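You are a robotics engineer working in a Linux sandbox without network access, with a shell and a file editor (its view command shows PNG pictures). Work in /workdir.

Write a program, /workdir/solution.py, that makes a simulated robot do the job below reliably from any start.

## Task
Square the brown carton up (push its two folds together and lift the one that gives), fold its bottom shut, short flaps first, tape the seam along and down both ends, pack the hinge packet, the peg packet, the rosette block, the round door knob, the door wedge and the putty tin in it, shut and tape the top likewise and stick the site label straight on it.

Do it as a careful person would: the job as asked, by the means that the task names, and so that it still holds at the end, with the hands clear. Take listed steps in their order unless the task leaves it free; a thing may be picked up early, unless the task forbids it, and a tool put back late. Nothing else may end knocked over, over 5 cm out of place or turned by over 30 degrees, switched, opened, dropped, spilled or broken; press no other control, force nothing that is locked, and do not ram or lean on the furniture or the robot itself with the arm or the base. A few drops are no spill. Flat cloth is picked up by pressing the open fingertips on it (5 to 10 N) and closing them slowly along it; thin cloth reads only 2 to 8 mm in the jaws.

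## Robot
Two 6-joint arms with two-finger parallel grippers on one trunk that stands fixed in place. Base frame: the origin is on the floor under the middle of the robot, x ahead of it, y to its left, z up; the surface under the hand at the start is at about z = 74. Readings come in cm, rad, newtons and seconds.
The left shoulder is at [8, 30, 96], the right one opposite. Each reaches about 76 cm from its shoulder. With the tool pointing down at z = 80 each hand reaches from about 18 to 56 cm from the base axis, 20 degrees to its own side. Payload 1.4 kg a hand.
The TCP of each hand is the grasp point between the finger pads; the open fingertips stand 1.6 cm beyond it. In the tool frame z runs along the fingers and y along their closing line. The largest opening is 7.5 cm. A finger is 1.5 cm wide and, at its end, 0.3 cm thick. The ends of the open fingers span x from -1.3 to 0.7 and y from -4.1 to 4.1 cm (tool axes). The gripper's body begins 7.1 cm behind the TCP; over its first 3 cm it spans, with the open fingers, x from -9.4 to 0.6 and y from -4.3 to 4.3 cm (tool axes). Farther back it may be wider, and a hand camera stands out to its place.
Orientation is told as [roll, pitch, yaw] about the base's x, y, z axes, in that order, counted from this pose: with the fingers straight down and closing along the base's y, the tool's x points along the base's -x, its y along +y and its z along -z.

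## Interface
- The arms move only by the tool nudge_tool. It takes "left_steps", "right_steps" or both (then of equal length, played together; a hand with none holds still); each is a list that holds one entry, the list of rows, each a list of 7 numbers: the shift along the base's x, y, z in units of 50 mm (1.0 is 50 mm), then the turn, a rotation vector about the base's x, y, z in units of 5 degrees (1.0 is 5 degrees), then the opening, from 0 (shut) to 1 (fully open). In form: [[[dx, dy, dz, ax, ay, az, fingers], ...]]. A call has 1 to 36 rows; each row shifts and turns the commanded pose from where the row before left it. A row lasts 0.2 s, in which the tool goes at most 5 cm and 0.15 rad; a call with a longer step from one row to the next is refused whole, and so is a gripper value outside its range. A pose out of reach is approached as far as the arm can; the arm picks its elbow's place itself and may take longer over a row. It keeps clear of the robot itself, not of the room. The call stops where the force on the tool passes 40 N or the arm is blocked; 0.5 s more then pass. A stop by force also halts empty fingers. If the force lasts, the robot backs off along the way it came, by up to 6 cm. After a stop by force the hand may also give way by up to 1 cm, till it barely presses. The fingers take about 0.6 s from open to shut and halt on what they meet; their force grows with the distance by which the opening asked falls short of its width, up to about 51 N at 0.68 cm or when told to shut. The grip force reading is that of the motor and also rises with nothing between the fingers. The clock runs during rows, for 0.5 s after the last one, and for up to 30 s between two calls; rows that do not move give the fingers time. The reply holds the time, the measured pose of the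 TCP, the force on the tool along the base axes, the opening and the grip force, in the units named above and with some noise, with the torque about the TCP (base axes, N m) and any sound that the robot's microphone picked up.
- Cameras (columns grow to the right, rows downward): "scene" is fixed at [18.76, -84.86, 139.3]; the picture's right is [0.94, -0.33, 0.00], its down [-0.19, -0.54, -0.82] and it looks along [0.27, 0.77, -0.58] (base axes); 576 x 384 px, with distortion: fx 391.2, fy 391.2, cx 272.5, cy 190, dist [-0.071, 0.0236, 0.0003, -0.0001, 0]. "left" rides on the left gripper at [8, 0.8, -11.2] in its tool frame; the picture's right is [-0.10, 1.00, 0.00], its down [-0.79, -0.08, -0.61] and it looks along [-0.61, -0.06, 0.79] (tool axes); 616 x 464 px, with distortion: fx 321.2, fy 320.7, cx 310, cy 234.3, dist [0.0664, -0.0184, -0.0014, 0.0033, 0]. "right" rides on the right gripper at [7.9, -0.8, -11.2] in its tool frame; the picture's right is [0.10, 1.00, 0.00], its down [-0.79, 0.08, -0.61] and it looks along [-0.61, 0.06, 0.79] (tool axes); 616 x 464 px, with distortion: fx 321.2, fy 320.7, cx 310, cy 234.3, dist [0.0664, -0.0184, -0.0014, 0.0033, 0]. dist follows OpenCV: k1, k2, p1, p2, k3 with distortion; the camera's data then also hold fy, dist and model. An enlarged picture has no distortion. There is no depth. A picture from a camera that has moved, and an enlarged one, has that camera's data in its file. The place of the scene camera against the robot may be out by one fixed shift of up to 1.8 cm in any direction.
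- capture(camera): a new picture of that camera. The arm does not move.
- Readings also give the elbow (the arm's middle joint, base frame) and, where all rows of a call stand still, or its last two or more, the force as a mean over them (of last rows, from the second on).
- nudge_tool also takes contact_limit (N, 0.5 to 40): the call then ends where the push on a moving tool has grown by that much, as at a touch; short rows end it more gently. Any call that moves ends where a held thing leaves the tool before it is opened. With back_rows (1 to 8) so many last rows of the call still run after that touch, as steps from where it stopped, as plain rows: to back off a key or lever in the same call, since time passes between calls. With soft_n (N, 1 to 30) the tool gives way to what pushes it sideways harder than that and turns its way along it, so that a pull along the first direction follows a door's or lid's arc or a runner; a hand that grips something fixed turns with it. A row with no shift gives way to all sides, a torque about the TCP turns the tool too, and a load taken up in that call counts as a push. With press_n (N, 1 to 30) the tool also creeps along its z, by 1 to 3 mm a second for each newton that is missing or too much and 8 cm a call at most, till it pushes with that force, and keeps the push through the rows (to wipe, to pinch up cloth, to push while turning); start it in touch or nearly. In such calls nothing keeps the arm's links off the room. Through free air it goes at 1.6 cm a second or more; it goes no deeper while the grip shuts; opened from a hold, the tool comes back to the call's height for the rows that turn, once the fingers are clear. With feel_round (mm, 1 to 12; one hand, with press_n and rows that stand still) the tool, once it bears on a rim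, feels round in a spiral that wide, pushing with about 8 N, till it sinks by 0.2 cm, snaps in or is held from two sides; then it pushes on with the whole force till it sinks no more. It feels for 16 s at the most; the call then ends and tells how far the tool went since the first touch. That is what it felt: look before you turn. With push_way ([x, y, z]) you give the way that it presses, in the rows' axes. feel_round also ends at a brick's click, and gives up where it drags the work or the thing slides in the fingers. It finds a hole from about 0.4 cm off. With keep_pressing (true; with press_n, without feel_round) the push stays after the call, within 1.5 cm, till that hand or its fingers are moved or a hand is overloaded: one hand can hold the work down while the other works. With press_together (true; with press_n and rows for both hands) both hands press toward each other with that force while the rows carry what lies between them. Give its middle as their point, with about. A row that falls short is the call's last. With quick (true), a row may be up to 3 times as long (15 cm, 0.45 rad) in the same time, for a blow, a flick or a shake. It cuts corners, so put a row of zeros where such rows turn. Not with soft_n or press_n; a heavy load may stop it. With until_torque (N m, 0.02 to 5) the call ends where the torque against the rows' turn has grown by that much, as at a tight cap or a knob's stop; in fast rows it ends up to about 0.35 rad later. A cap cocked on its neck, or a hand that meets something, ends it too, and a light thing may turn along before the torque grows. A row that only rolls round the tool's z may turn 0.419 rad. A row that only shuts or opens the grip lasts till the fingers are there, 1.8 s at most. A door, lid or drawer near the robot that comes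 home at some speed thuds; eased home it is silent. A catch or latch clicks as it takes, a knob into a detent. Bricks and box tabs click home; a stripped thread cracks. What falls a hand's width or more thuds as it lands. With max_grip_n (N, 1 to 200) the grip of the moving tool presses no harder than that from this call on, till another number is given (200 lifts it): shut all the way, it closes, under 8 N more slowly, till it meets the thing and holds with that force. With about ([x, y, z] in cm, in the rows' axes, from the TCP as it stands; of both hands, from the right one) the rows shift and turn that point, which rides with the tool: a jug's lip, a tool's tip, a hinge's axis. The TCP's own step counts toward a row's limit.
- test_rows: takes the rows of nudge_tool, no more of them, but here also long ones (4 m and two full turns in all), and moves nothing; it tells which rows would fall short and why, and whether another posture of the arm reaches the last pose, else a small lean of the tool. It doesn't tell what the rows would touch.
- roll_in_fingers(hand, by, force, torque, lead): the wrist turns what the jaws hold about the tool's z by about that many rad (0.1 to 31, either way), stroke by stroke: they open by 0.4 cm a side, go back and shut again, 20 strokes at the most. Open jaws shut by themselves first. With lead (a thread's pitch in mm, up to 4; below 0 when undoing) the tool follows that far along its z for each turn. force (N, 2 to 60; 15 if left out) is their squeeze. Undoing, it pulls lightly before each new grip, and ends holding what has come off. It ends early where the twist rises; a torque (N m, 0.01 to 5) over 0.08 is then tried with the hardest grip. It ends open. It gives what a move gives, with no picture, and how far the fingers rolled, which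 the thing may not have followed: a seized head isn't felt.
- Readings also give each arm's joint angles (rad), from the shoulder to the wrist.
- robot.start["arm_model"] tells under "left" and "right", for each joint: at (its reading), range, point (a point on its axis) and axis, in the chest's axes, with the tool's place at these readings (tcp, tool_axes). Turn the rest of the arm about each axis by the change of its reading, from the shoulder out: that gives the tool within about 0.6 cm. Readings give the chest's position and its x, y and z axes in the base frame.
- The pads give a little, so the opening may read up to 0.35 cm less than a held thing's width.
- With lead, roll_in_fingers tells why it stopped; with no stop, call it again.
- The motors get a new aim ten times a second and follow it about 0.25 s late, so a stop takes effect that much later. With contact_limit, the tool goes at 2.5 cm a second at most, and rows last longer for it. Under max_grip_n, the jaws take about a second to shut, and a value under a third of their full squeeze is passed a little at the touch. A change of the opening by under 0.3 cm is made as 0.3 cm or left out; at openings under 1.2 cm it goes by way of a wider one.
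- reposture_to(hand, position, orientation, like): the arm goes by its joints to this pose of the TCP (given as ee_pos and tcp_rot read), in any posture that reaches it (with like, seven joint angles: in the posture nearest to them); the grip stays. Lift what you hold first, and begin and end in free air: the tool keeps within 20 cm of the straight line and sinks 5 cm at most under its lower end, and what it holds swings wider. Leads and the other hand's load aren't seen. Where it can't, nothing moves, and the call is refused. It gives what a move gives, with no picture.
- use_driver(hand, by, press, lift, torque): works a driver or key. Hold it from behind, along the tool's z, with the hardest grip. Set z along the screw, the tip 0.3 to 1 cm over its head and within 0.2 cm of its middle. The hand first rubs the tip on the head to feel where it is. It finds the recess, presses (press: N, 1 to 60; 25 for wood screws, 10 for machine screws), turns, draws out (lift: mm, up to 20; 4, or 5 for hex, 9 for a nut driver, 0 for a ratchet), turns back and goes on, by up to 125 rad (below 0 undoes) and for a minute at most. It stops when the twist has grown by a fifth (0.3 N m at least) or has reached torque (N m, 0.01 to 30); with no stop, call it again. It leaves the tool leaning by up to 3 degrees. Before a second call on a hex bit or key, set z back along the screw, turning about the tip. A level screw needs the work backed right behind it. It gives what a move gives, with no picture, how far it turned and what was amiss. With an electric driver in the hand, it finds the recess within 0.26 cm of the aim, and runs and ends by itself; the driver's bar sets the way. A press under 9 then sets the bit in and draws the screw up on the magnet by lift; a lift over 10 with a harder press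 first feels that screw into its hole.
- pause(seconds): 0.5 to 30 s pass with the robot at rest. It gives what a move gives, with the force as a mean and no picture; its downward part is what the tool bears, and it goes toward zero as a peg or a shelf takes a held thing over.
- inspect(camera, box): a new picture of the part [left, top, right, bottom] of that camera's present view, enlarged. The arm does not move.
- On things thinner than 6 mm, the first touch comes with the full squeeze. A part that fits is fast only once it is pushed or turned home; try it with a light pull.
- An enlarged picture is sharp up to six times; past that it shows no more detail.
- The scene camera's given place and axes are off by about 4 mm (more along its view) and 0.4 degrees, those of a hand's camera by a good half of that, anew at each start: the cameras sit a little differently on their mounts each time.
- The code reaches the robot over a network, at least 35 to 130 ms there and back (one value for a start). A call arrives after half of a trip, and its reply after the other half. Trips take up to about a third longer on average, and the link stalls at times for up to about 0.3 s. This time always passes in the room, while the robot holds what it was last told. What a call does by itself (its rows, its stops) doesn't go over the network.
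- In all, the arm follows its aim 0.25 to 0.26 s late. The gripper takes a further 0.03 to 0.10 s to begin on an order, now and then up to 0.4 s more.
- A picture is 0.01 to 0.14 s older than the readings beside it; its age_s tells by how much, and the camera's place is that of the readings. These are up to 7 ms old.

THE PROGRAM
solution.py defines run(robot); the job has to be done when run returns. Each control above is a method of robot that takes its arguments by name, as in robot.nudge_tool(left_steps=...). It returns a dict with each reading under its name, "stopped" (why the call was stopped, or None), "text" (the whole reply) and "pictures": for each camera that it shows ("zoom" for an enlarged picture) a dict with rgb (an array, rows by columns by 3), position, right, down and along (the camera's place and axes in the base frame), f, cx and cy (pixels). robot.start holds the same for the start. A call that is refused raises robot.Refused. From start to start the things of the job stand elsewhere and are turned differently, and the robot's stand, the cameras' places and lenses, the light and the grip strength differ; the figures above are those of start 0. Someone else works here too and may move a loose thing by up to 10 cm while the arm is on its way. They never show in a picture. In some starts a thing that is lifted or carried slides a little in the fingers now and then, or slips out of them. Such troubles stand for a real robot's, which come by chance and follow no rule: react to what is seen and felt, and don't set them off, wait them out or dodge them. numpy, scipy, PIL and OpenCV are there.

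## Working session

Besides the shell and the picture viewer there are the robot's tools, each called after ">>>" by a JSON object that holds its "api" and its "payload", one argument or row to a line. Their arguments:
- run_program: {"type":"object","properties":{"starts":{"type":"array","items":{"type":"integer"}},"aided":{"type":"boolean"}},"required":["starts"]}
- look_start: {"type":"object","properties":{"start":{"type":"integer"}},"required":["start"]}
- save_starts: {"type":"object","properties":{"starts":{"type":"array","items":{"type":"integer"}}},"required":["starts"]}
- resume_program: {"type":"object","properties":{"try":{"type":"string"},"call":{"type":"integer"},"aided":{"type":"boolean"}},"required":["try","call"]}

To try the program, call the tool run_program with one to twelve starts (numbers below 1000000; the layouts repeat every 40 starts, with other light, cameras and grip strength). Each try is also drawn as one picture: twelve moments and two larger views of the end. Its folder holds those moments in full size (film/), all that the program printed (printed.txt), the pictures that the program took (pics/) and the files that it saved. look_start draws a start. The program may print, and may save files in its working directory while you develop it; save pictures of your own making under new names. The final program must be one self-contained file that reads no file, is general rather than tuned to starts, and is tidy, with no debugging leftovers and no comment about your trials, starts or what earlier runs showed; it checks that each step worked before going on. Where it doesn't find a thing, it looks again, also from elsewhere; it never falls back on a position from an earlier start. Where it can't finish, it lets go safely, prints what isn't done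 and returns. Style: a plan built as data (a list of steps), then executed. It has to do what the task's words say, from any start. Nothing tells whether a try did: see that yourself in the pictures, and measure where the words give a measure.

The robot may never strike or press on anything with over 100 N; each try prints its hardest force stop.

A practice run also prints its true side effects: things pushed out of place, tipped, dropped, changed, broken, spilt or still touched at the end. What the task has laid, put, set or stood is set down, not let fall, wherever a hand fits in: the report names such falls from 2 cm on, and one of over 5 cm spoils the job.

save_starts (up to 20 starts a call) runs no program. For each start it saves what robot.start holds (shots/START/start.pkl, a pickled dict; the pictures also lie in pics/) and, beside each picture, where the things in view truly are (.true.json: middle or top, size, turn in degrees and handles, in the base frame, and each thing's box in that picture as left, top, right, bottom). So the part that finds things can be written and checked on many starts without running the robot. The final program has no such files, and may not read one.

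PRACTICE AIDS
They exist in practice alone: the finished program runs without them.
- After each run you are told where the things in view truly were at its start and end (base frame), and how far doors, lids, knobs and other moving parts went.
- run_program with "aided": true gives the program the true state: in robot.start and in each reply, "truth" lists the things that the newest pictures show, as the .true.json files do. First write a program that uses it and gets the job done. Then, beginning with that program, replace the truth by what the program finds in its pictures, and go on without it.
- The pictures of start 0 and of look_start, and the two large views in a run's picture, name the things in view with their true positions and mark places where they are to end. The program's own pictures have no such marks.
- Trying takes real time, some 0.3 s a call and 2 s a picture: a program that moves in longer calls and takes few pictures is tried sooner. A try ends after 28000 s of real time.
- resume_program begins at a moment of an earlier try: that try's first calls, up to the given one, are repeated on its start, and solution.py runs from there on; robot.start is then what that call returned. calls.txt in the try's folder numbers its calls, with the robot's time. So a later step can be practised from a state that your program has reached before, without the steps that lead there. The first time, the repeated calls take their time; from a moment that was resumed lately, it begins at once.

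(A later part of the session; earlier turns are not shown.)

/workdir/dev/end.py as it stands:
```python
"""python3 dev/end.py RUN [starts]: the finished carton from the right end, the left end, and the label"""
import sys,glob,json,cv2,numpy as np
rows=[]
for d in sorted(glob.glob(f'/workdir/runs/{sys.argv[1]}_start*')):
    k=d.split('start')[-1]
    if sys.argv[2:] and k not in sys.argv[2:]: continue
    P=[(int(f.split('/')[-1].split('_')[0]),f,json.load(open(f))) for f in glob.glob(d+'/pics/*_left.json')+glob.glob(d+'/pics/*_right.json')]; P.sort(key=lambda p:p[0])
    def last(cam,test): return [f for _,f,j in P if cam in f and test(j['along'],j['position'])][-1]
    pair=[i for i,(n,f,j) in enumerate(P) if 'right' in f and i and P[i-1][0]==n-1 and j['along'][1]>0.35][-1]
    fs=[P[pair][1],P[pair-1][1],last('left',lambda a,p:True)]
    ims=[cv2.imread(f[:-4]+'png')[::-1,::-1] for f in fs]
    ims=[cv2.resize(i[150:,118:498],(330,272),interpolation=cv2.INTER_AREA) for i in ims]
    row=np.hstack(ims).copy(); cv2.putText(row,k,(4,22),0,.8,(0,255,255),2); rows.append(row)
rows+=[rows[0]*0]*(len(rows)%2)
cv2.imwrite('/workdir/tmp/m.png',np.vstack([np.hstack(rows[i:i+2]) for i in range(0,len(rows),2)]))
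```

>>> {"api": "run_program", "payload": {
  "starts": [201,203,206,215,218,222,223,227]
}}

```text
start 201: the program ran to its end; ended at 1354 s after 659 calls; force stops 0; side effects: none; picture: runs/124_start201/film.png
truly, at the start (base frame, cm): brown carton middle [51.4, 7.5, 74.2], turned -82.0 degrees; hinge packet middle [55.8, 35.1, 75.4], turned 174.0 degrees; brown carton inside top [47.0, 6.9, 82.8], turned -82.0 degrees; peg packet middle [41.8, 29.2, 75.7], turned 12.0 degrees; rosette block middle [58.8, 25.9, 75.2], turned -161.0 degrees; round door knob middle [71.4, 27.9, 75.9], turned -109.0 degrees; door wedge middle [66.3, 39.3, 75.5], turned -24.0 degrees; putty tin middle [47.2, 49.9, 75.7], turned 116.0 degrees; site label middle [51.7, -48.6, 81.5], turned -111.0 degrees; brown carton front bottom flap middle [42.1, 6.2, 74.2], turned to 0.0 degrees (shut 90.0, open 0.0); brown carton left bottom flap middle [42.0, 9.8, 74.9], turned to 0.0 degrees (shut 90.0, open 0.0); brown carton back bottom flap middle [44.5, -10.6, 75.2], turned to 0.0 degrees (shut 90.0, open 0.0); brown carton right bottom flap middle [45.4, -14.0, 74.5], turned to -0.0 degrees (shut 90.0, open 0.0); brown carton left wall middle [50.9, 11.0, 74.9], turned to 2.0 degrees (shut 90.0, open 0.0); brown carton back wall middle [53.8, -9.3, 75.2], turned to 178.0 degrees (shut 90.0, open 0.0); brown carton left top flap middle [59.9, 12.3, 74.9], turned to 0.0 degrees (shut 90.0, open 0.0)
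truly, at the end (base frame, cm): brown carton middle [53.8, -6.2, 79.2], turned -93.0 degrees; site label middle [41.2, -5.5, 84.5], turned -4.0 degrees; brown carton right wall middle [44.4, -18.0, 79.2], turned to 88.7 degrees (shut 90.0, open 0.0); brown carton right top flap middle [44.6, -13.7, 83.7], turned to 93.3 degrees (shut 90.0, open 0.0); label feeder middle [54.2, -49.6, 77.7], turned -111.0 degrees; blue tape gun middle [53.5, -30.2, 76.9], turned -2.0 degrees; brown carton back top flap middle [40.8, -5.8, 84.3], turned to 90.2 degrees (shut 90.0, open 0.0); brown carton back wall middle [36.4, -5.5, 79.2], turned to 91.3 degrees (shut 90.0, open 0.0)
truly, parts that move: brown carton front bottom flap turns from 90 (shut) to 0 (open) degrees: 0 at the start, -0.9 to 90.5 on the way, 90 at the end; brown carton left bottom flap turns from 90 (shut) to 0 (open) degrees: 0 at the start, -0.3 to 163.1 on the way, 89.7 at the end; brown carton back bottom flap turns from 90 (shut) to 0 (open) degrees: 0 at the start, -2.2 to 90.5 on the way, 90 at the end; brown carton right bottom flap turns from 90 (shut) to 0 (open) degrees: -0 at the start, -0 to 165.2 on the way, 89.7 at the end; brown carton left wall turns from 90 (shut) to 0 (open) degrees: 2 at the start, 2 to 131.8 on the way, 88.7 at the end; brown carton back wall turns from 90 (shut) to 0 (open) degrees: 178 at the start, 45 to 178 on the way, 91.3 at the end; brown carton left top flap turns from 90 (shut) to 0 (open) degrees: 0 at the start, 0 to 140.7 on the way, 89.9 at the end; brown carton front top flap turns from 90 (shut) to 0 (open) degrees: 0 at the start, -1.2 to 90.3 on the way, 90.1 at the end
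The carton is packed, taped and labelled.

start 203: the program ran to its end; ended at 1386 s after 690 calls; force stops 0; side effects: none; picture: runs/124_start203/film.png
truly, at the start (base frame, cm): brown carton middle [43.7, 10.9, 74.2], turned -99.0 degrees; hinge packet middle [35.0, 32.9, 75.4], turned -49.0 degrees; brown carton inside top [39.3, 11.5, 82.8], turned -99.0 degrees; peg packet middle [36.1, 46.1, 75.7], turned -89.0 degrees; rosette block middle [62.4, 5.4, 75.2], turned 104.0 degrees; round door knob middle [47.7, 39.6, 75.9], turned -5.0 degrees; door wedge middle [51.0, 47.3, 75.5], turned -172.0 degrees; putty tin middle [62.9, 42.1, 75.7], turned -56.0 degrees; site label middle [32.2, -43.7, 81.5], turned -105.0 degrees; brown carton back bottom flap middle [31.9, -4.5, 75.2], turned to 0.0 degrees (shut 90.0, open 0.0); brown carton right bottom flap middle [31.7, -8.0, 74.5], turned to -0.0 degrees (shut 90.0, open 0.0); brown carton back wall middle [41.2, -5.9, 75.2], turned to 178.0 degrees (shut 90.0, open 0.0); brown carton front bottom flap middle [34.4, 12.3, 74.2], turned to 0.0 degrees (shut 90.0, open 0.0); brown carton right wall middle [40.6, -9.4, 74.5], turned to 2.0 degrees (shut 90.0, open 0.0); brown carton left bottom flap middle [35.4, 15.7, 74.9], turned to 0.0 degrees (shut 90.0, open 0.0); brown carton left wall middle [44.3, 14.3, 74.9], turned to 2.0 degrees (shut 90.0, open 0.0)
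truly, at the end (base frame, cm): brown carton middle [48.8, -5.9, 79.2], turned -94.0 degrees; site label middle [35.7, -4.6, 84.5], turned -3.0 degrees; label feeder middle [34.7, -44.4, 77.7], turned -105.0 degrees; brown carton right wall middle [39.3, -17.7, 79.2], turned to 88.8 degrees (shut 90.0, open 0.0); brown carton right top flap middle [39.5, -13.4, 83.9], turned to 89.9 degrees (shut 90.0, open 0.0); brown carton back top flap middle [35.8, -5.4, 84.3], turned to 90.1 degrees (shut 90.0, open 0.0); brown carton back wall middle [31.4, -5.2, 79.2], turned to 91.2 degrees (shut 90.0, open 0.0); brown carton front top flap middle [44.5, -5.7, 84.3], turned to 90.1 degrees (shut 90.0, open 0.0)
truly, parts that move: brown carton back bottom flap turns from 90 (shut) to 0 (open) degrees: 0 at the start, -1.4 to 90.4 on the way, 90 at the end; brown carton right bottom flap turns from 90 (shut) to 0 (open) degrees: -0 at the start, -0.1 to 164.9 on the way, 89.7 at the end; brown carton back wall turns from 90 (shut) to 0 (open) degrees: 178 at the start, 45 to 178 on the way, 91.2 at the end; brown carton front bottom flap turns from 90 (shut) to 0 (open) degrees: 0 at the start, -0.2 to 90.4 on the way, 90 at the end; brown carton right wall turns from 90 (shut) to 0 (open) degrees: 2 at the start, 2 to 135 on the way, 88.8 at the end; brown carton left bottom flap turns from 90 (shut) to 0 (open) degrees: 0 at the start, -0.2 to 163 on the way, 89.7 at the end; brown carton left wall turns from 90 (shut) to 0 (open) degrees: 2 at the start, 2 to 135 on the way, 88.8 at the end; brown carton right top flap turns from 90 (shut) to 0 (open) degrees: -0 at the start, -0.5 to 147.1 on the way, 89.9 at the end
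The carton is packed, taped and labelled.

start 206: the program ran to its end; ended at 1380 s after 642 calls; force stops 0; side effects: none; picture: runs/124_start206/film.png
truly, at the start (base frame, cm): brown carton middle [43.7, 15.5, 74.2], turned -84.0 degrees; hinge packet middle [46.9, 36.0, 75.4], turned 80.0 degrees; brown carton inside top [39.2, 15.0, 82.8], turned -84.0 degrees; peg packet middle [65.0, 51.0, 75.7], turned -22.0 degrees; rosette block middle [65.4, 14.9, 75.2], turned -148.0 degrees; round door knob middle [45.0, 47.9, 75.9], turned 37.0 degrees; door wedge middle [57.0, 31.1, 75.5], turned -16.0 degrees; putty tin middle [58.5, 41.1, 75.7], turned -135.0 degrees; site label middle [48.9, -44.7, 81.5], turned -66.0 degrees; brown carton back bottom flap middle [36.2, -2.4, 75.2], turned to 0.0 degrees (shut 90.0, open 0.0); brown carton front bottom flap middle [34.3, 14.5, 74.2], turned to 0.0 degrees (shut 90.0, open 0.0); brown carton back wall middle [45.5, -1.4, 75.2], turned to 178.0 degrees (shut 90.0, open 0.0); brown carton left bottom flap middle [34.4, 18.0, 74.9], turned to 0.0 degrees (shut 90.0, open 0.0); brown carton left wall middle [43.3, 19.0, 74.9], turned to 2.0 degrees (shut 90.0, open 0.0); brown carton back top flap middle [54.9, -0.4, 75.2], turned to 0.0 degrees (shut 90.0, open 0.0); brown carton front top flap middle [53.0, 16.5, 74.2], turned to 0.0 degrees (shut 90.0, open 0.0)
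truly, at the end (base frame, cm): brown carton middle [51.1, -4.0, 79.2], turned -94.0 degrees; site label middle [38.5, -3.2, 84.5], turned -5.0 degrees; label feeder middle [51.3, -43.7, 77.7], turned -66.0 degrees; brown carton right wall middle [41.6, -15.7, 79.2], turned to 88.7 degrees (shut 90.0, open 0.0); brown carton right top flap middle [41.8, -11.4, 83.7], turned to 93.3 degrees (shut 90.0, open 0.0); brown carton left wall middle [43.3, 8.6, 79.2], turned to 88.7 degrees (shut 90.0, open 0.0); brown carton left top flap middle [43.1, 4.3, 83.9], turned to 89.9 degrees (shut 90.0, open 0.0); blue tape gun middle [54.7, -25.6, 76.9], turned 13.0 degrees; brown carton back top flap middle [38.1, -3.4, 84.3], turned to 90.2 degrees (shut 90.0, open 0.0); brown carton back wall middle [33.8, -3.1, 79.2], turned to 91.3 degrees (shut 90.0, open 0.0)
truly, parts that move: brown carton back bottom flap turns from 90 (shut) to 0 (open) degrees: 0 at the start, -1.4 to 90.4 on the way, 90 at the end; brown carton front bottom flap turns from 90 (shut) to 0 (open) degrees: 0 at the start, -0.2 to 90.4 on the way, 90 at the end; brown carton back wall turns from 90 (shut) to 0 (open) degrees: 178 at the start, 45 to 178 on the way, 91.3 at the end; brown carton left bottom flap turns from 90 (shut) to 0 (open) degrees: 0 at the start, -0.4 to 162.8 on the way, 89.7 at the end; brown carton left wall turns from 90 (shut) to 0 (open) degrees: 2 at the start, 2 to 132.3 on the way, 88.7 at the end; brown carton back top flap turns from 90 (shut) to 0 (open) degrees: 0 at the start, -1.1 to 90.3 on the way, 90.2 at the end; brown carton front top flap turns from 90 (shut) to 0 (open) degrees: 0 at the start, -1.3 to 90.3 on the way, 90.1 at the end; brown carton left top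 flap turns from 90 (shut) to 0 (open) degrees: 0 at the start, 0 to 140.7 on the way, 89.9 at the end
The carton is packed, taped and labelled.

start 215: the program ran to its end; ended at 1322 s after 637 calls; force stops 0; side effects: none; picture: runs/124_start215/film.png
truly, at the start (base frame, cm): brown carton middle [40.6, 14.6, 74.2], turned -69.0 degrees; hinge packet middle [32.9, 39.8, 75.4], turned 148.0 degrees; brown carton inside top [36.4, 12.9, 82.8], turned -69.0 degrees; peg packet middle [43.1, 53.9, 75.7], turned -153.0 degrees; rosette block middle [45.3, 43.4, 75.2], turned 112.0 degrees; round door knob middle [55.0, 43.0, 75.9], turned -123.0 degrees; door wedge middle [52.0, 33.8, 75.5], turned -19.0 degrees; putty tin middle [56.2, 55.2, 75.7], turned -83.0 degrees; brown carton front bottom flap middle [31.9, 11.1, 74.2], turned to 0.0 degrees (shut 90.0, open 0.0); brown carton left bottom flap middle [30.9, 14.6, 74.9], turned to 0.0 degrees (shut 90.0, open 0.0); brown carton back bottom flap middle [38.0, -4.7, 75.2], turned to 0.0 degrees (shut 90.0, open 0.0); brown carton left wall middle [39.3, 17.8, 74.9], turned to 2.0 degrees (shut 90.0, open 0.0); brown carton back wall middle [46.8, -1.3, 75.2], turned to 178.0 degrees (shut 90.0, open 0.0); brown carton left top flap middle [47.7, 21.1, 74.9], turned to 0.0 degrees (shut 90.0, open 0.0); brown carton front top flap middle [49.3, 18.0, 74.2], turned to 0.0 degrees (shut 90.0, open 0.0); brown carton back top flap middle [55.5, 2.1, 75.2], turned to 0.0 degrees (shut 90.0, open 0.0)
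truly, at the end (base frame, cm): brown carton middle [50.6, -0.1, 79.2], turned -90.0 degrees; site label middle [37.7, 0.7, 84.5], turned 2.0 degrees; label feeder middle [50.3, -38.5, 77.7], turned -84.0 degrees; brown carton left wall middle [41.9, 12.0, 79.2], turned to 89.5 degrees (shut 90.0, open 0.0); brown carton left top flap middle [41.9, 7.7, 83.9], turned to 89.9 degrees (shut 90.0, open 0.0); brown carton right wall middle [41.9, -12.3, 79.2], turned to 89.5 degrees (shut 90.0, open 0.0); brown carton right top flap middle [41.9, -8.0, 83.8], turned to 91.4 degrees (shut 90.0, open 0.0); brown carton back top flap middle [37.5, -0.2, 84.3], turned to 90.1 degrees (shut 90.0, open 0.0)
truly, parts that move: brown carton front bottom flap turns from 90 (shut) to 0 (open) degrees: 0 at the start, -0.5 to 90.7 on the way, 90 at the end; brown carton left bottom flap turns from 90 (shut) to 0 (open) degrees: 0 at the start, -0.3 to 162.5 on the way, 89.7 at the end; brown carton back bottom flap turns from 90 (shut) to 0 (open) degrees: 0 at the start, -2.9 to 90.6 on the way, 90 at the end; brown carton left wall turns from 90 (shut) to 0 (open) degrees: 2 at the start, 2 to 130.5 on the way, 89.5 at the end; brown carton back wall turns from 90 (shut) to 0 (open) degrees: 178 at the start, 45 to 178 on the way, 90.5 at the end; brown carton left top flap turns from 90 (shut) to 0 (open) degrees: 0 at the start, 0 to 140.7 on the way, 89.9 at the end; brown carton front top flap turns from 90 (shut) to 0 (open) degrees: 0 at the start, -1 to 90.4 on the way, 90.1 at the end; brown carton back top flap turns from 90 (shut) to 0 (open) degrees: 0 at the start, -0.8 to 90.3 on the way, 90.1 at the end
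The carton is packed, taped and labelled.

start 218: the program ran to its end; ended at 1611 s after 773 calls; force stops 0; side effects: none; picture: runs/124_start218/film.png
truly, at the start (base frame, cm): brown carton middle [42.5, 18.2, 74.2], turned -87.0 degrees; hinge packet middle [47.7, 47.6, 75.4], turned -173.0 degrees; brown carton inside top [38.1, 17.9, 82.8], turned -87.0 degrees; peg packet middle [39.7, 37.0, 75.7], turned -154.0 degrees; rosette block middle [45.7, 59.5, 75.2], turned 140.0 degrees; round door knob middle [64.2, 55.5, 75.9], turned -17.0 degrees; door wedge middle [33.4, 52.2, 75.5], turned -61.0 degrees; putty tin middle [62.1, 31.9, 75.7], turned -133.0 degrees; site label middle [50.0, -38.0, 81.5], turned -69.0 degrees; brown carton back bottom flap middle [34.2, 0.7, 75.2], turned to 0.0 degrees (shut 90.0, open 0.0); brown carton front bottom flap middle [33.2, 17.6, 74.2], turned to 0.0 degrees (shut 90.0, open 0.0); brown carton left bottom flap middle [33.3, 21.2, 74.9], turned to 0.0 degrees (shut 90.0, open 0.0); brown carton back wall middle [43.5, 1.2, 75.2], turned to 178.0 degrees (shut 90.0, open 0.0); brown carton left wall middle [42.3, 21.7, 74.9], turned to 2.0 degrees (shut 90.0, open 0.0); brown carton back top flap middle [52.9, 1.8, 75.2], turned to 0.0 degrees (shut 90.0, open 0.0); brown carton front top flap middle [51.9, 18.7, 74.2], turned to 0.0 degrees (shut 90.0, open 0.0)
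truly, at the end (base frame, cm): site label middle [38.5, 7.7, 84.5], turned -5.0 degrees; label feeder middle [52.5, -37.1, 77.7], turned -69.0 degrees; brown carton back top flap middle [38.2, 7.2, 84.3], turned to 90.1 degrees (shut 90.0, open 0.0); brown carton back wall middle [33.9, 7.6, 79.2], turned to 91.1 degrees (shut 90.0, open 0.0); brown carton front top flap middle [47.0, 6.7, 84.3], turned to 90.1 degrees (shut 90.0, open 0.0); blue tape gun middle [47.4, -17.3, 76.9], turned 9.0 degrees
truly, parts that move: brown carton back bottom flap turns from 90 (shut) to 0 (open) degrees: 0 at the start, -1.2 to 90.5 on the way, 90 at the end; brown carton front bottom flap turns from 90 (shut) to 0 (open) degrees: 0 at the start, -0.6 to 90.5 on the way, 90 at the end; brown carton left bottom flap turns from 90 (shut) to 0 (open) degrees: 0 at the start, -1 to 162.4 on the way, 89.7 at the end; brown carton back wall turns from 90 (shut) to 0 (open) degrees: 178 at the start, 45 to 178 on the way, 91.1 at the end; brown carton left wall turns from 90 (shut) to 0 (open) degrees: 2 at the start, 2 to 132.8 on the way, 88.9 at the end; brown carton back top flap turns from 90 (shut) to 0 (open) degrees: 0 at the start, -0.9 to 90.4 on the way, 90.1 at the end; brown carton front top flap turns from 90 (shut) to 0 (open) degrees: 0 at the start, -0.2 to 90.3 on the way, 90.1 at the end; brown carton left top flap turns from 90 (shut) to 0 (open) degrees: 0 at the start, 0 to 140.7 on the way, 89.9 at the end
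Trying again to pack thing 5 of 6: the fingers have come down on the putty tin.
Trying again to pack thing 5 of 6: the putty tin has slipped from the fingers.
The carton is packed, taped and labelled.

start 222: the program ran to its end; ended at 1386 s after 708 calls; force stops 2, the hardest at 40 N; side effects: none; picture: runs/124_start222/film.png
truly, at the start (base frame, cm): brown carton middle [47.1, 1.4, 74.2], turned -97.0 degrees; hinge packet middle [41.7, 24.5, 75.4], turned -31.0 degrees; brown carton inside top [42.7, 1.9, 82.8], turned -97.0 degrees; peg packet middle [41.4, 39.2, 75.7], turned 99.0 degrees; rosette block middle [53.9, 31.0, 75.2], turned -66.0 degrees; round door knob middle [72.1, 23.1, 75.9], turned -94.0 degrees; door wedge middle [71.3, 33.0, 75.5], turned 173.0 degrees; putty tin middle [56.5, 40.9, 75.7], turned 75.0 degrees; site label middle [52.5, -53.5, 81.5], turned -72.0 degrees; brown carton back bottom flap middle [35.7, -14.4, 75.2], turned to 0.0 degrees (shut 90.0, open 0.0); brown carton front bottom flap middle [37.8, 2.5, 74.2], turned to 0.0 degrees (shut 90.0, open 0.0); brown carton right bottom flap middle [35.7, -17.9, 74.5], turned to -0.0 degrees (shut 90.0, open 0.0); brown carton left bottom flap middle [38.6, 5.9, 74.9], turned to 0.0 degrees (shut 90.0, open 0.0); brown carton back wall middle [45.0, -15.5, 75.2], turned to 178.0 degrees (shut 90.0, open 0.0); brown carton right wall middle [44.6, -19.0, 74.5], turned to 2.0 degrees (shut 90.0, open 0.0); brown carton left wall middle [47.5, 4.9, 74.9], turned to 2.0 degrees (shut 90.0, open 0.0)
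truly, at the end (base frame, cm): brown carton middle [51.7, -1.9, 79.2], turned -84.0 degrees; site label middle [38.9, -3.1, 84.5], turned 6.0 degrees; brown carton right wall middle [44.3, -15.1, 79.2], turned to 88.7 degrees (shut 90.0, open 0.0); brown carton right top flap middle [43.8, -10.8, 83.7], turned to 93.2 degrees (shut 90.0, open 0.0); label feeder middle [55.0, -52.7, 77.7], turned -72.0 degrees; brown carton back top flap middle [38.8, -3.5, 84.3], turned to 90.3 degrees (shut 90.0, open 0.0); blue tape gun middle [58.6, -34.0, 76.9], turned 6.0 degrees; brown carton back wall middle [34.5, -3.9, 79.2], turned to 91.3 degrees (shut 90.0, open 0.0); brown carton front top flap middle [47.4, -2.3, 84.3], turned to 90.2 degrees (shut 90.0, open 0.0)
truly, parts that move: brown carton back bottom flap turns from 90 (shut) to 0 (open) degrees: 0 at the start, -2.4 to 90.4 on the way, 90 at the end; brown carton front bottom flap turns from 90 (shut) to 0 (open) degrees: 0 at the start, -1.5 to 90.5 on the way, 90 at the end; brown carton right bottom flap turns from 90 (shut) to 0 (open) degrees: -0 at the start, -0.7 to 163.7 on the way, 89.7 at the end; brown carton left bottom flap turns from 90 (shut) to 0 (open) degrees: 0 at the start, 0 to 164.8 on the way, 89.7 at the end; brown carton back wall turns from 90 (shut) to 0 (open) degrees: 178 at the start, 45 to 178 on the way, 91.3 at the end; brown carton right wall turns from 90 (shut) to 0 (open) degrees: 2 at the start, 2 to 135 on the way, 88.7 at the end; brown carton left wall turns from 90 (shut) to 0 (open) degrees: 2 at the start, 2 to 130.9 on the way, 88.7 at the end; brown carton right top flap turns from 90 (shut) to 0 (open) degrees: -0 at the start, -0 to 153.3 on the way, 93.2 at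 the end
Trying again to pack thing 6 of 6: a move was stopped.
Trying again to pack thing 6 of 6: a move was stopped.
The carton is packed, taped and labelled.

start 223: the program ran to its end; ended at 1901 s after 897 calls; force stops 0; side effects: none; picture: runs/124_start223/film.png
truly, at the start (base frame, cm): brown carton middle [57.1, 21.6, 74.2], turned -110.0 degrees; hinge packet middle [65.7, 46.1, 75.4], turned -168.0 degrees; brown carton inside top [52.9, 23.1, 82.8], turned -110.0 degrees; peg packet middle [39.5, 50.9, 75.7], turned -14.0 degrees; rosette block middle [54.8, 48.5, 75.2], turned 81.0 degrees; round door knob middle [52.9, 58.5, 75.9], turned -48.0 degrees; door wedge middle [37.2, 24.5, 75.5], turned 31.0 degrees; putty tin middle [35.5, 59.9, 75.7], turned -159.0 degrees; site label middle [52.7, -34.6, 81.5], turned -69.0 degrees; brown carton right bottom flap middle [41.8, 5.3, 74.5], turned to -0.0 degrees (shut 90.0, open 0.0); brown carton back bottom flap middle [42.6, 8.7, 75.2], turned to 0.0 degrees (shut 90.0, open 0.0); brown carton right wall middle [50.3, 2.2, 74.5], turned to 2.0 degrees (shut 90.0, open 0.0); brown carton back wall middle [51.4, 5.6, 75.2], turned to 178.0 degrees (shut 90.0, open 0.0); blue tape gun middle [53.9, -16.4, 76.9], turned 4.0 degrees; brown carton front bottom flap middle [48.3, 24.7, 74.2], turned to 0.0 degrees (shut 90.0, open 0.0); brown carton back top flap middle [60.3, 2.4, 75.2], turned to 0.0 degrees (shut 90.0, open 0.0)
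truly, at the end (base frame, cm): brown carton middle [48.5, 1.7, 79.2], turned -99.0 degrees; site label middle [35.1, 4.3, 84.5], turned -8.0 degrees; label feeder middle [55.1, -33.7, 77.7], turned -69.0 degrees; brown carton left wall middle [41.7, 14.9, 79.2], turned to 88.7 degrees (shut 90.0, open 0.0); brown carton left top flap middle [41.1, 10.6, 83.9], turned to 89.8 degrees (shut 90.0, open 0.0); brown carton right wall middle [38.0, -9.2, 79.2], turned to 88.7 degrees (shut 90.0, open 0.0); brown carton right top flap middle [38.6, -4.9, 83.8], turned to 91.1 degrees (shut 90.0, open 0.0); brown carton back top flap middle [35.5, 3.3, 84.3], turned to 90.0 degrees (shut 90.0, open 0.0); brown carton back wall middle [31.3, 4.0, 79.2], turned to 91.3 degrees (shut 90.0, open 0.0)
truly, parts that move: brown carton right bottom flap turns from 90 (shut) to 0 (open) degrees: -0 at the start, -1.5 to 165.1 on the way, 89.7 at the end; brown carton back bottom flap turns from 90 (shut) to 0 (open) degrees: 0 at the start, -2.9 to 90.4 on the way, 90 at the end; brown carton right wall turns from 90 (shut) to 0 (open) degrees: 2 at the start, 2 to 135 on the way, 88.7 at the end; brown carton back wall turns from 90 (shut) to 0 (open) degrees: 178 at the start, 45 to 178 on the way, 91.3 at the end; brown carton front bottom flap turns from 90 (shut) to 0 (open) degrees: 0 at the start, -0.7 to 90.4 on the way, 90 at the end; brown carton back top flap turns from 90 (shut) to 0 (open) degrees: 0 at the start, -1.1 to 90.3 on the way, 90 at the end; brown carton left bottom flap turns from 90 (shut) to 0 (open) degrees: 0 at the start, -0.6 to 161.4 on the way, 89.7 at the end; brown carton left wall turns from 90 (shut) to 0 (open) degrees: 2 at the start, 2 to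 133.1 on the way, 88.7 at the end
Trying again to pack thing 2 of 6: the door wedge is not rightly in the fingers.
Trying again to pack thing 2 of 6: the door wedge is not rightly in the fingers.
The carton is packed, taped and labelled.

start 227: the program ran to its end; ended at 1374 s after 693 calls; force stops 0; side effects: none; picture: runs/124_start227/film.png
truly, at the start (base frame, cm): brown carton middle [40.9, 11.7, 74.2], turned -56.0 degrees; hinge packet middle [30.3, 33.4, 75.4], turned -100.0 degrees; brown carton inside top [37.2, 9.2, 82.8], turned -56.0 degrees; peg packet middle [29.6, 48.6, 75.7], turned 91.0 degrees; rosette block middle [49.3, 48.2, 75.2], turned -153.0 degrees; round door knob middle [43.1, 36.0, 75.9], turned 43.0 degrees; door wedge middle [55.7, 40.3, 75.5], turned 10.0 degrees; putty tin middle [65.1, 44.5, 75.7], turned 170.0 degrees; site label middle [40.9, -41.3, 81.5], turned -88.0 degrees; brown carton left bottom flap middle [31.5, 9.6, 74.9], turned to 0.0 degrees (shut 90.0, open 0.0); brown carton front bottom flap middle [33.1, 6.5, 74.2], turned to 0.0 degrees (shut 90.0, open 0.0); brown carton back bottom flap middle [42.6, -7.6, 75.2], turned to 0.0 degrees (shut 90.0, open 0.0); brown carton left wall middle [39.0, 14.6, 74.9], turned to 2.0 degrees (shut 90.0, open 0.0); brown carton back wall middle [50.4, -2.4, 75.2], turned to 178.0 degrees (shut 90.0, open 0.0); brown carton left top flap middle [46.4, 19.7, 74.9], turned to 0.0 degrees (shut 90.0, open 0.0); brown carton front top flap middle [48.7, 17.0, 74.2], turned to 0.0 degrees (shut 90.0, open 0.0)
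truly, at the end (base frame, cm): brown carton middle [49.4, -2.3, 79.2], turned -92.0 degrees; site label middle [36.6, -0.7, 84.5], turned -1.0 degrees; label feeder middle [43.5, -41.2, 77.7], turned -88.0 degrees; brown carton right wall middle [40.2, -14.3, 79.2], turned to 88.7 degrees (shut 90.0, open 0.0); brown carton right top flap middle [40.3, -10.0, 83.9], turned to 90.1 degrees (shut 90.0, open 0.0); brown carton left wall middle [41.3, 10.0, 79.2], turned to 88.7 degrees (shut 90.0, open 0.0); blue tape gun middle [52.9, -22.1, 76.9], turned -8.0 degrees; brown carton back top flap middle [36.4, -2.1, 84.3], turned to 90.1 degrees (shut 90.0, open 0.0); brown carton back wall middle [32.1, -1.9, 79.2], turned to 91.3 degrees (shut 90.0, open 0.0)
truly, parts that move: brown carton left bottom flap turns from 90 (shut) to 0 (open) degrees: 0 at the start, -0.8 to 162.3 on the way, 89.7 at the end; brown carton front bottom flap turns from 90 (shut) to 0 (open) degrees: 0 at the start, -2.1 to 90.4 on the way, 90 at the end; brown carton back bottom flap turns from 90 (shut) to 0 (open) degrees: 0 at the start, -2.3 to 90.5 on the way, 90 at the end; brown carton left wall turns from 90 (shut) to 0 (open) degrees: 2 at the start, 2 to 131.8 on the way, 88.7 at the end; brown carton back wall turns from 90 (shut) to 0 (open) degrees: 178 at the start, 45 to 178 on the way, 91.3 at the end; brown carton left top flap turns from 90 (shut) to 0 (open) degrees: 0 at the start, 0 to 140.7 on the way, 89.8 at the end; brown carton front top flap turns from 90 (shut) to 0 (open) degrees: 0 at the start, -0.6 to 90.3 on the way, 90 at the end; brown carton back top flap turns from 90 (shut) to 0 (open) degrees: 0 at the start, -1.4 to 90.3 on the way, 90.1 at the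 end
Trying again to pack thing 6 of 6: the putty tin has slipped from the fingers.
The carton is packed, taped and labelled.
```

```bash
cd /workdir && for d in runs/124_*; do echo $d: $(cat $d/printed.txt); done; python3 dev/end.py 124
```

```text
runs/124_start201: The carton is packed, taped and labelled.
runs/124_start203: The carton is packed, taped and labelled.
runs/124_start206: The carton is packed, taped and labelled.
runs/124_start215: The carton is packed, taped and labelled.
runs/124_start218: Trying again to pack thing 5 of 6: the fingers have come down on the putty tin. Trying again to pack thing 5 of 6: the putty tin has slipped from the fingers. The carton is packed, taped and labelled.
runs/124_start222: Trying again to pack thing 6 of 6: a move was stopped. Trying again to pack thing 6 of 6: a move was stopped. The carton is packed, taped and labelled.
runs/124_start223: Trying again to pack thing 2 of 6: the door wedge is not rightly in the fingers. Trying again to pack thing 2 of 6: the door wedge is not rightly in the fingers. The carton is packed, taped and labelled.
runs/124_start227: Trying again to pack thing 6 of 6: the putty tin has slipped from the fingers. The carton is packed, taped and labelled.
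```

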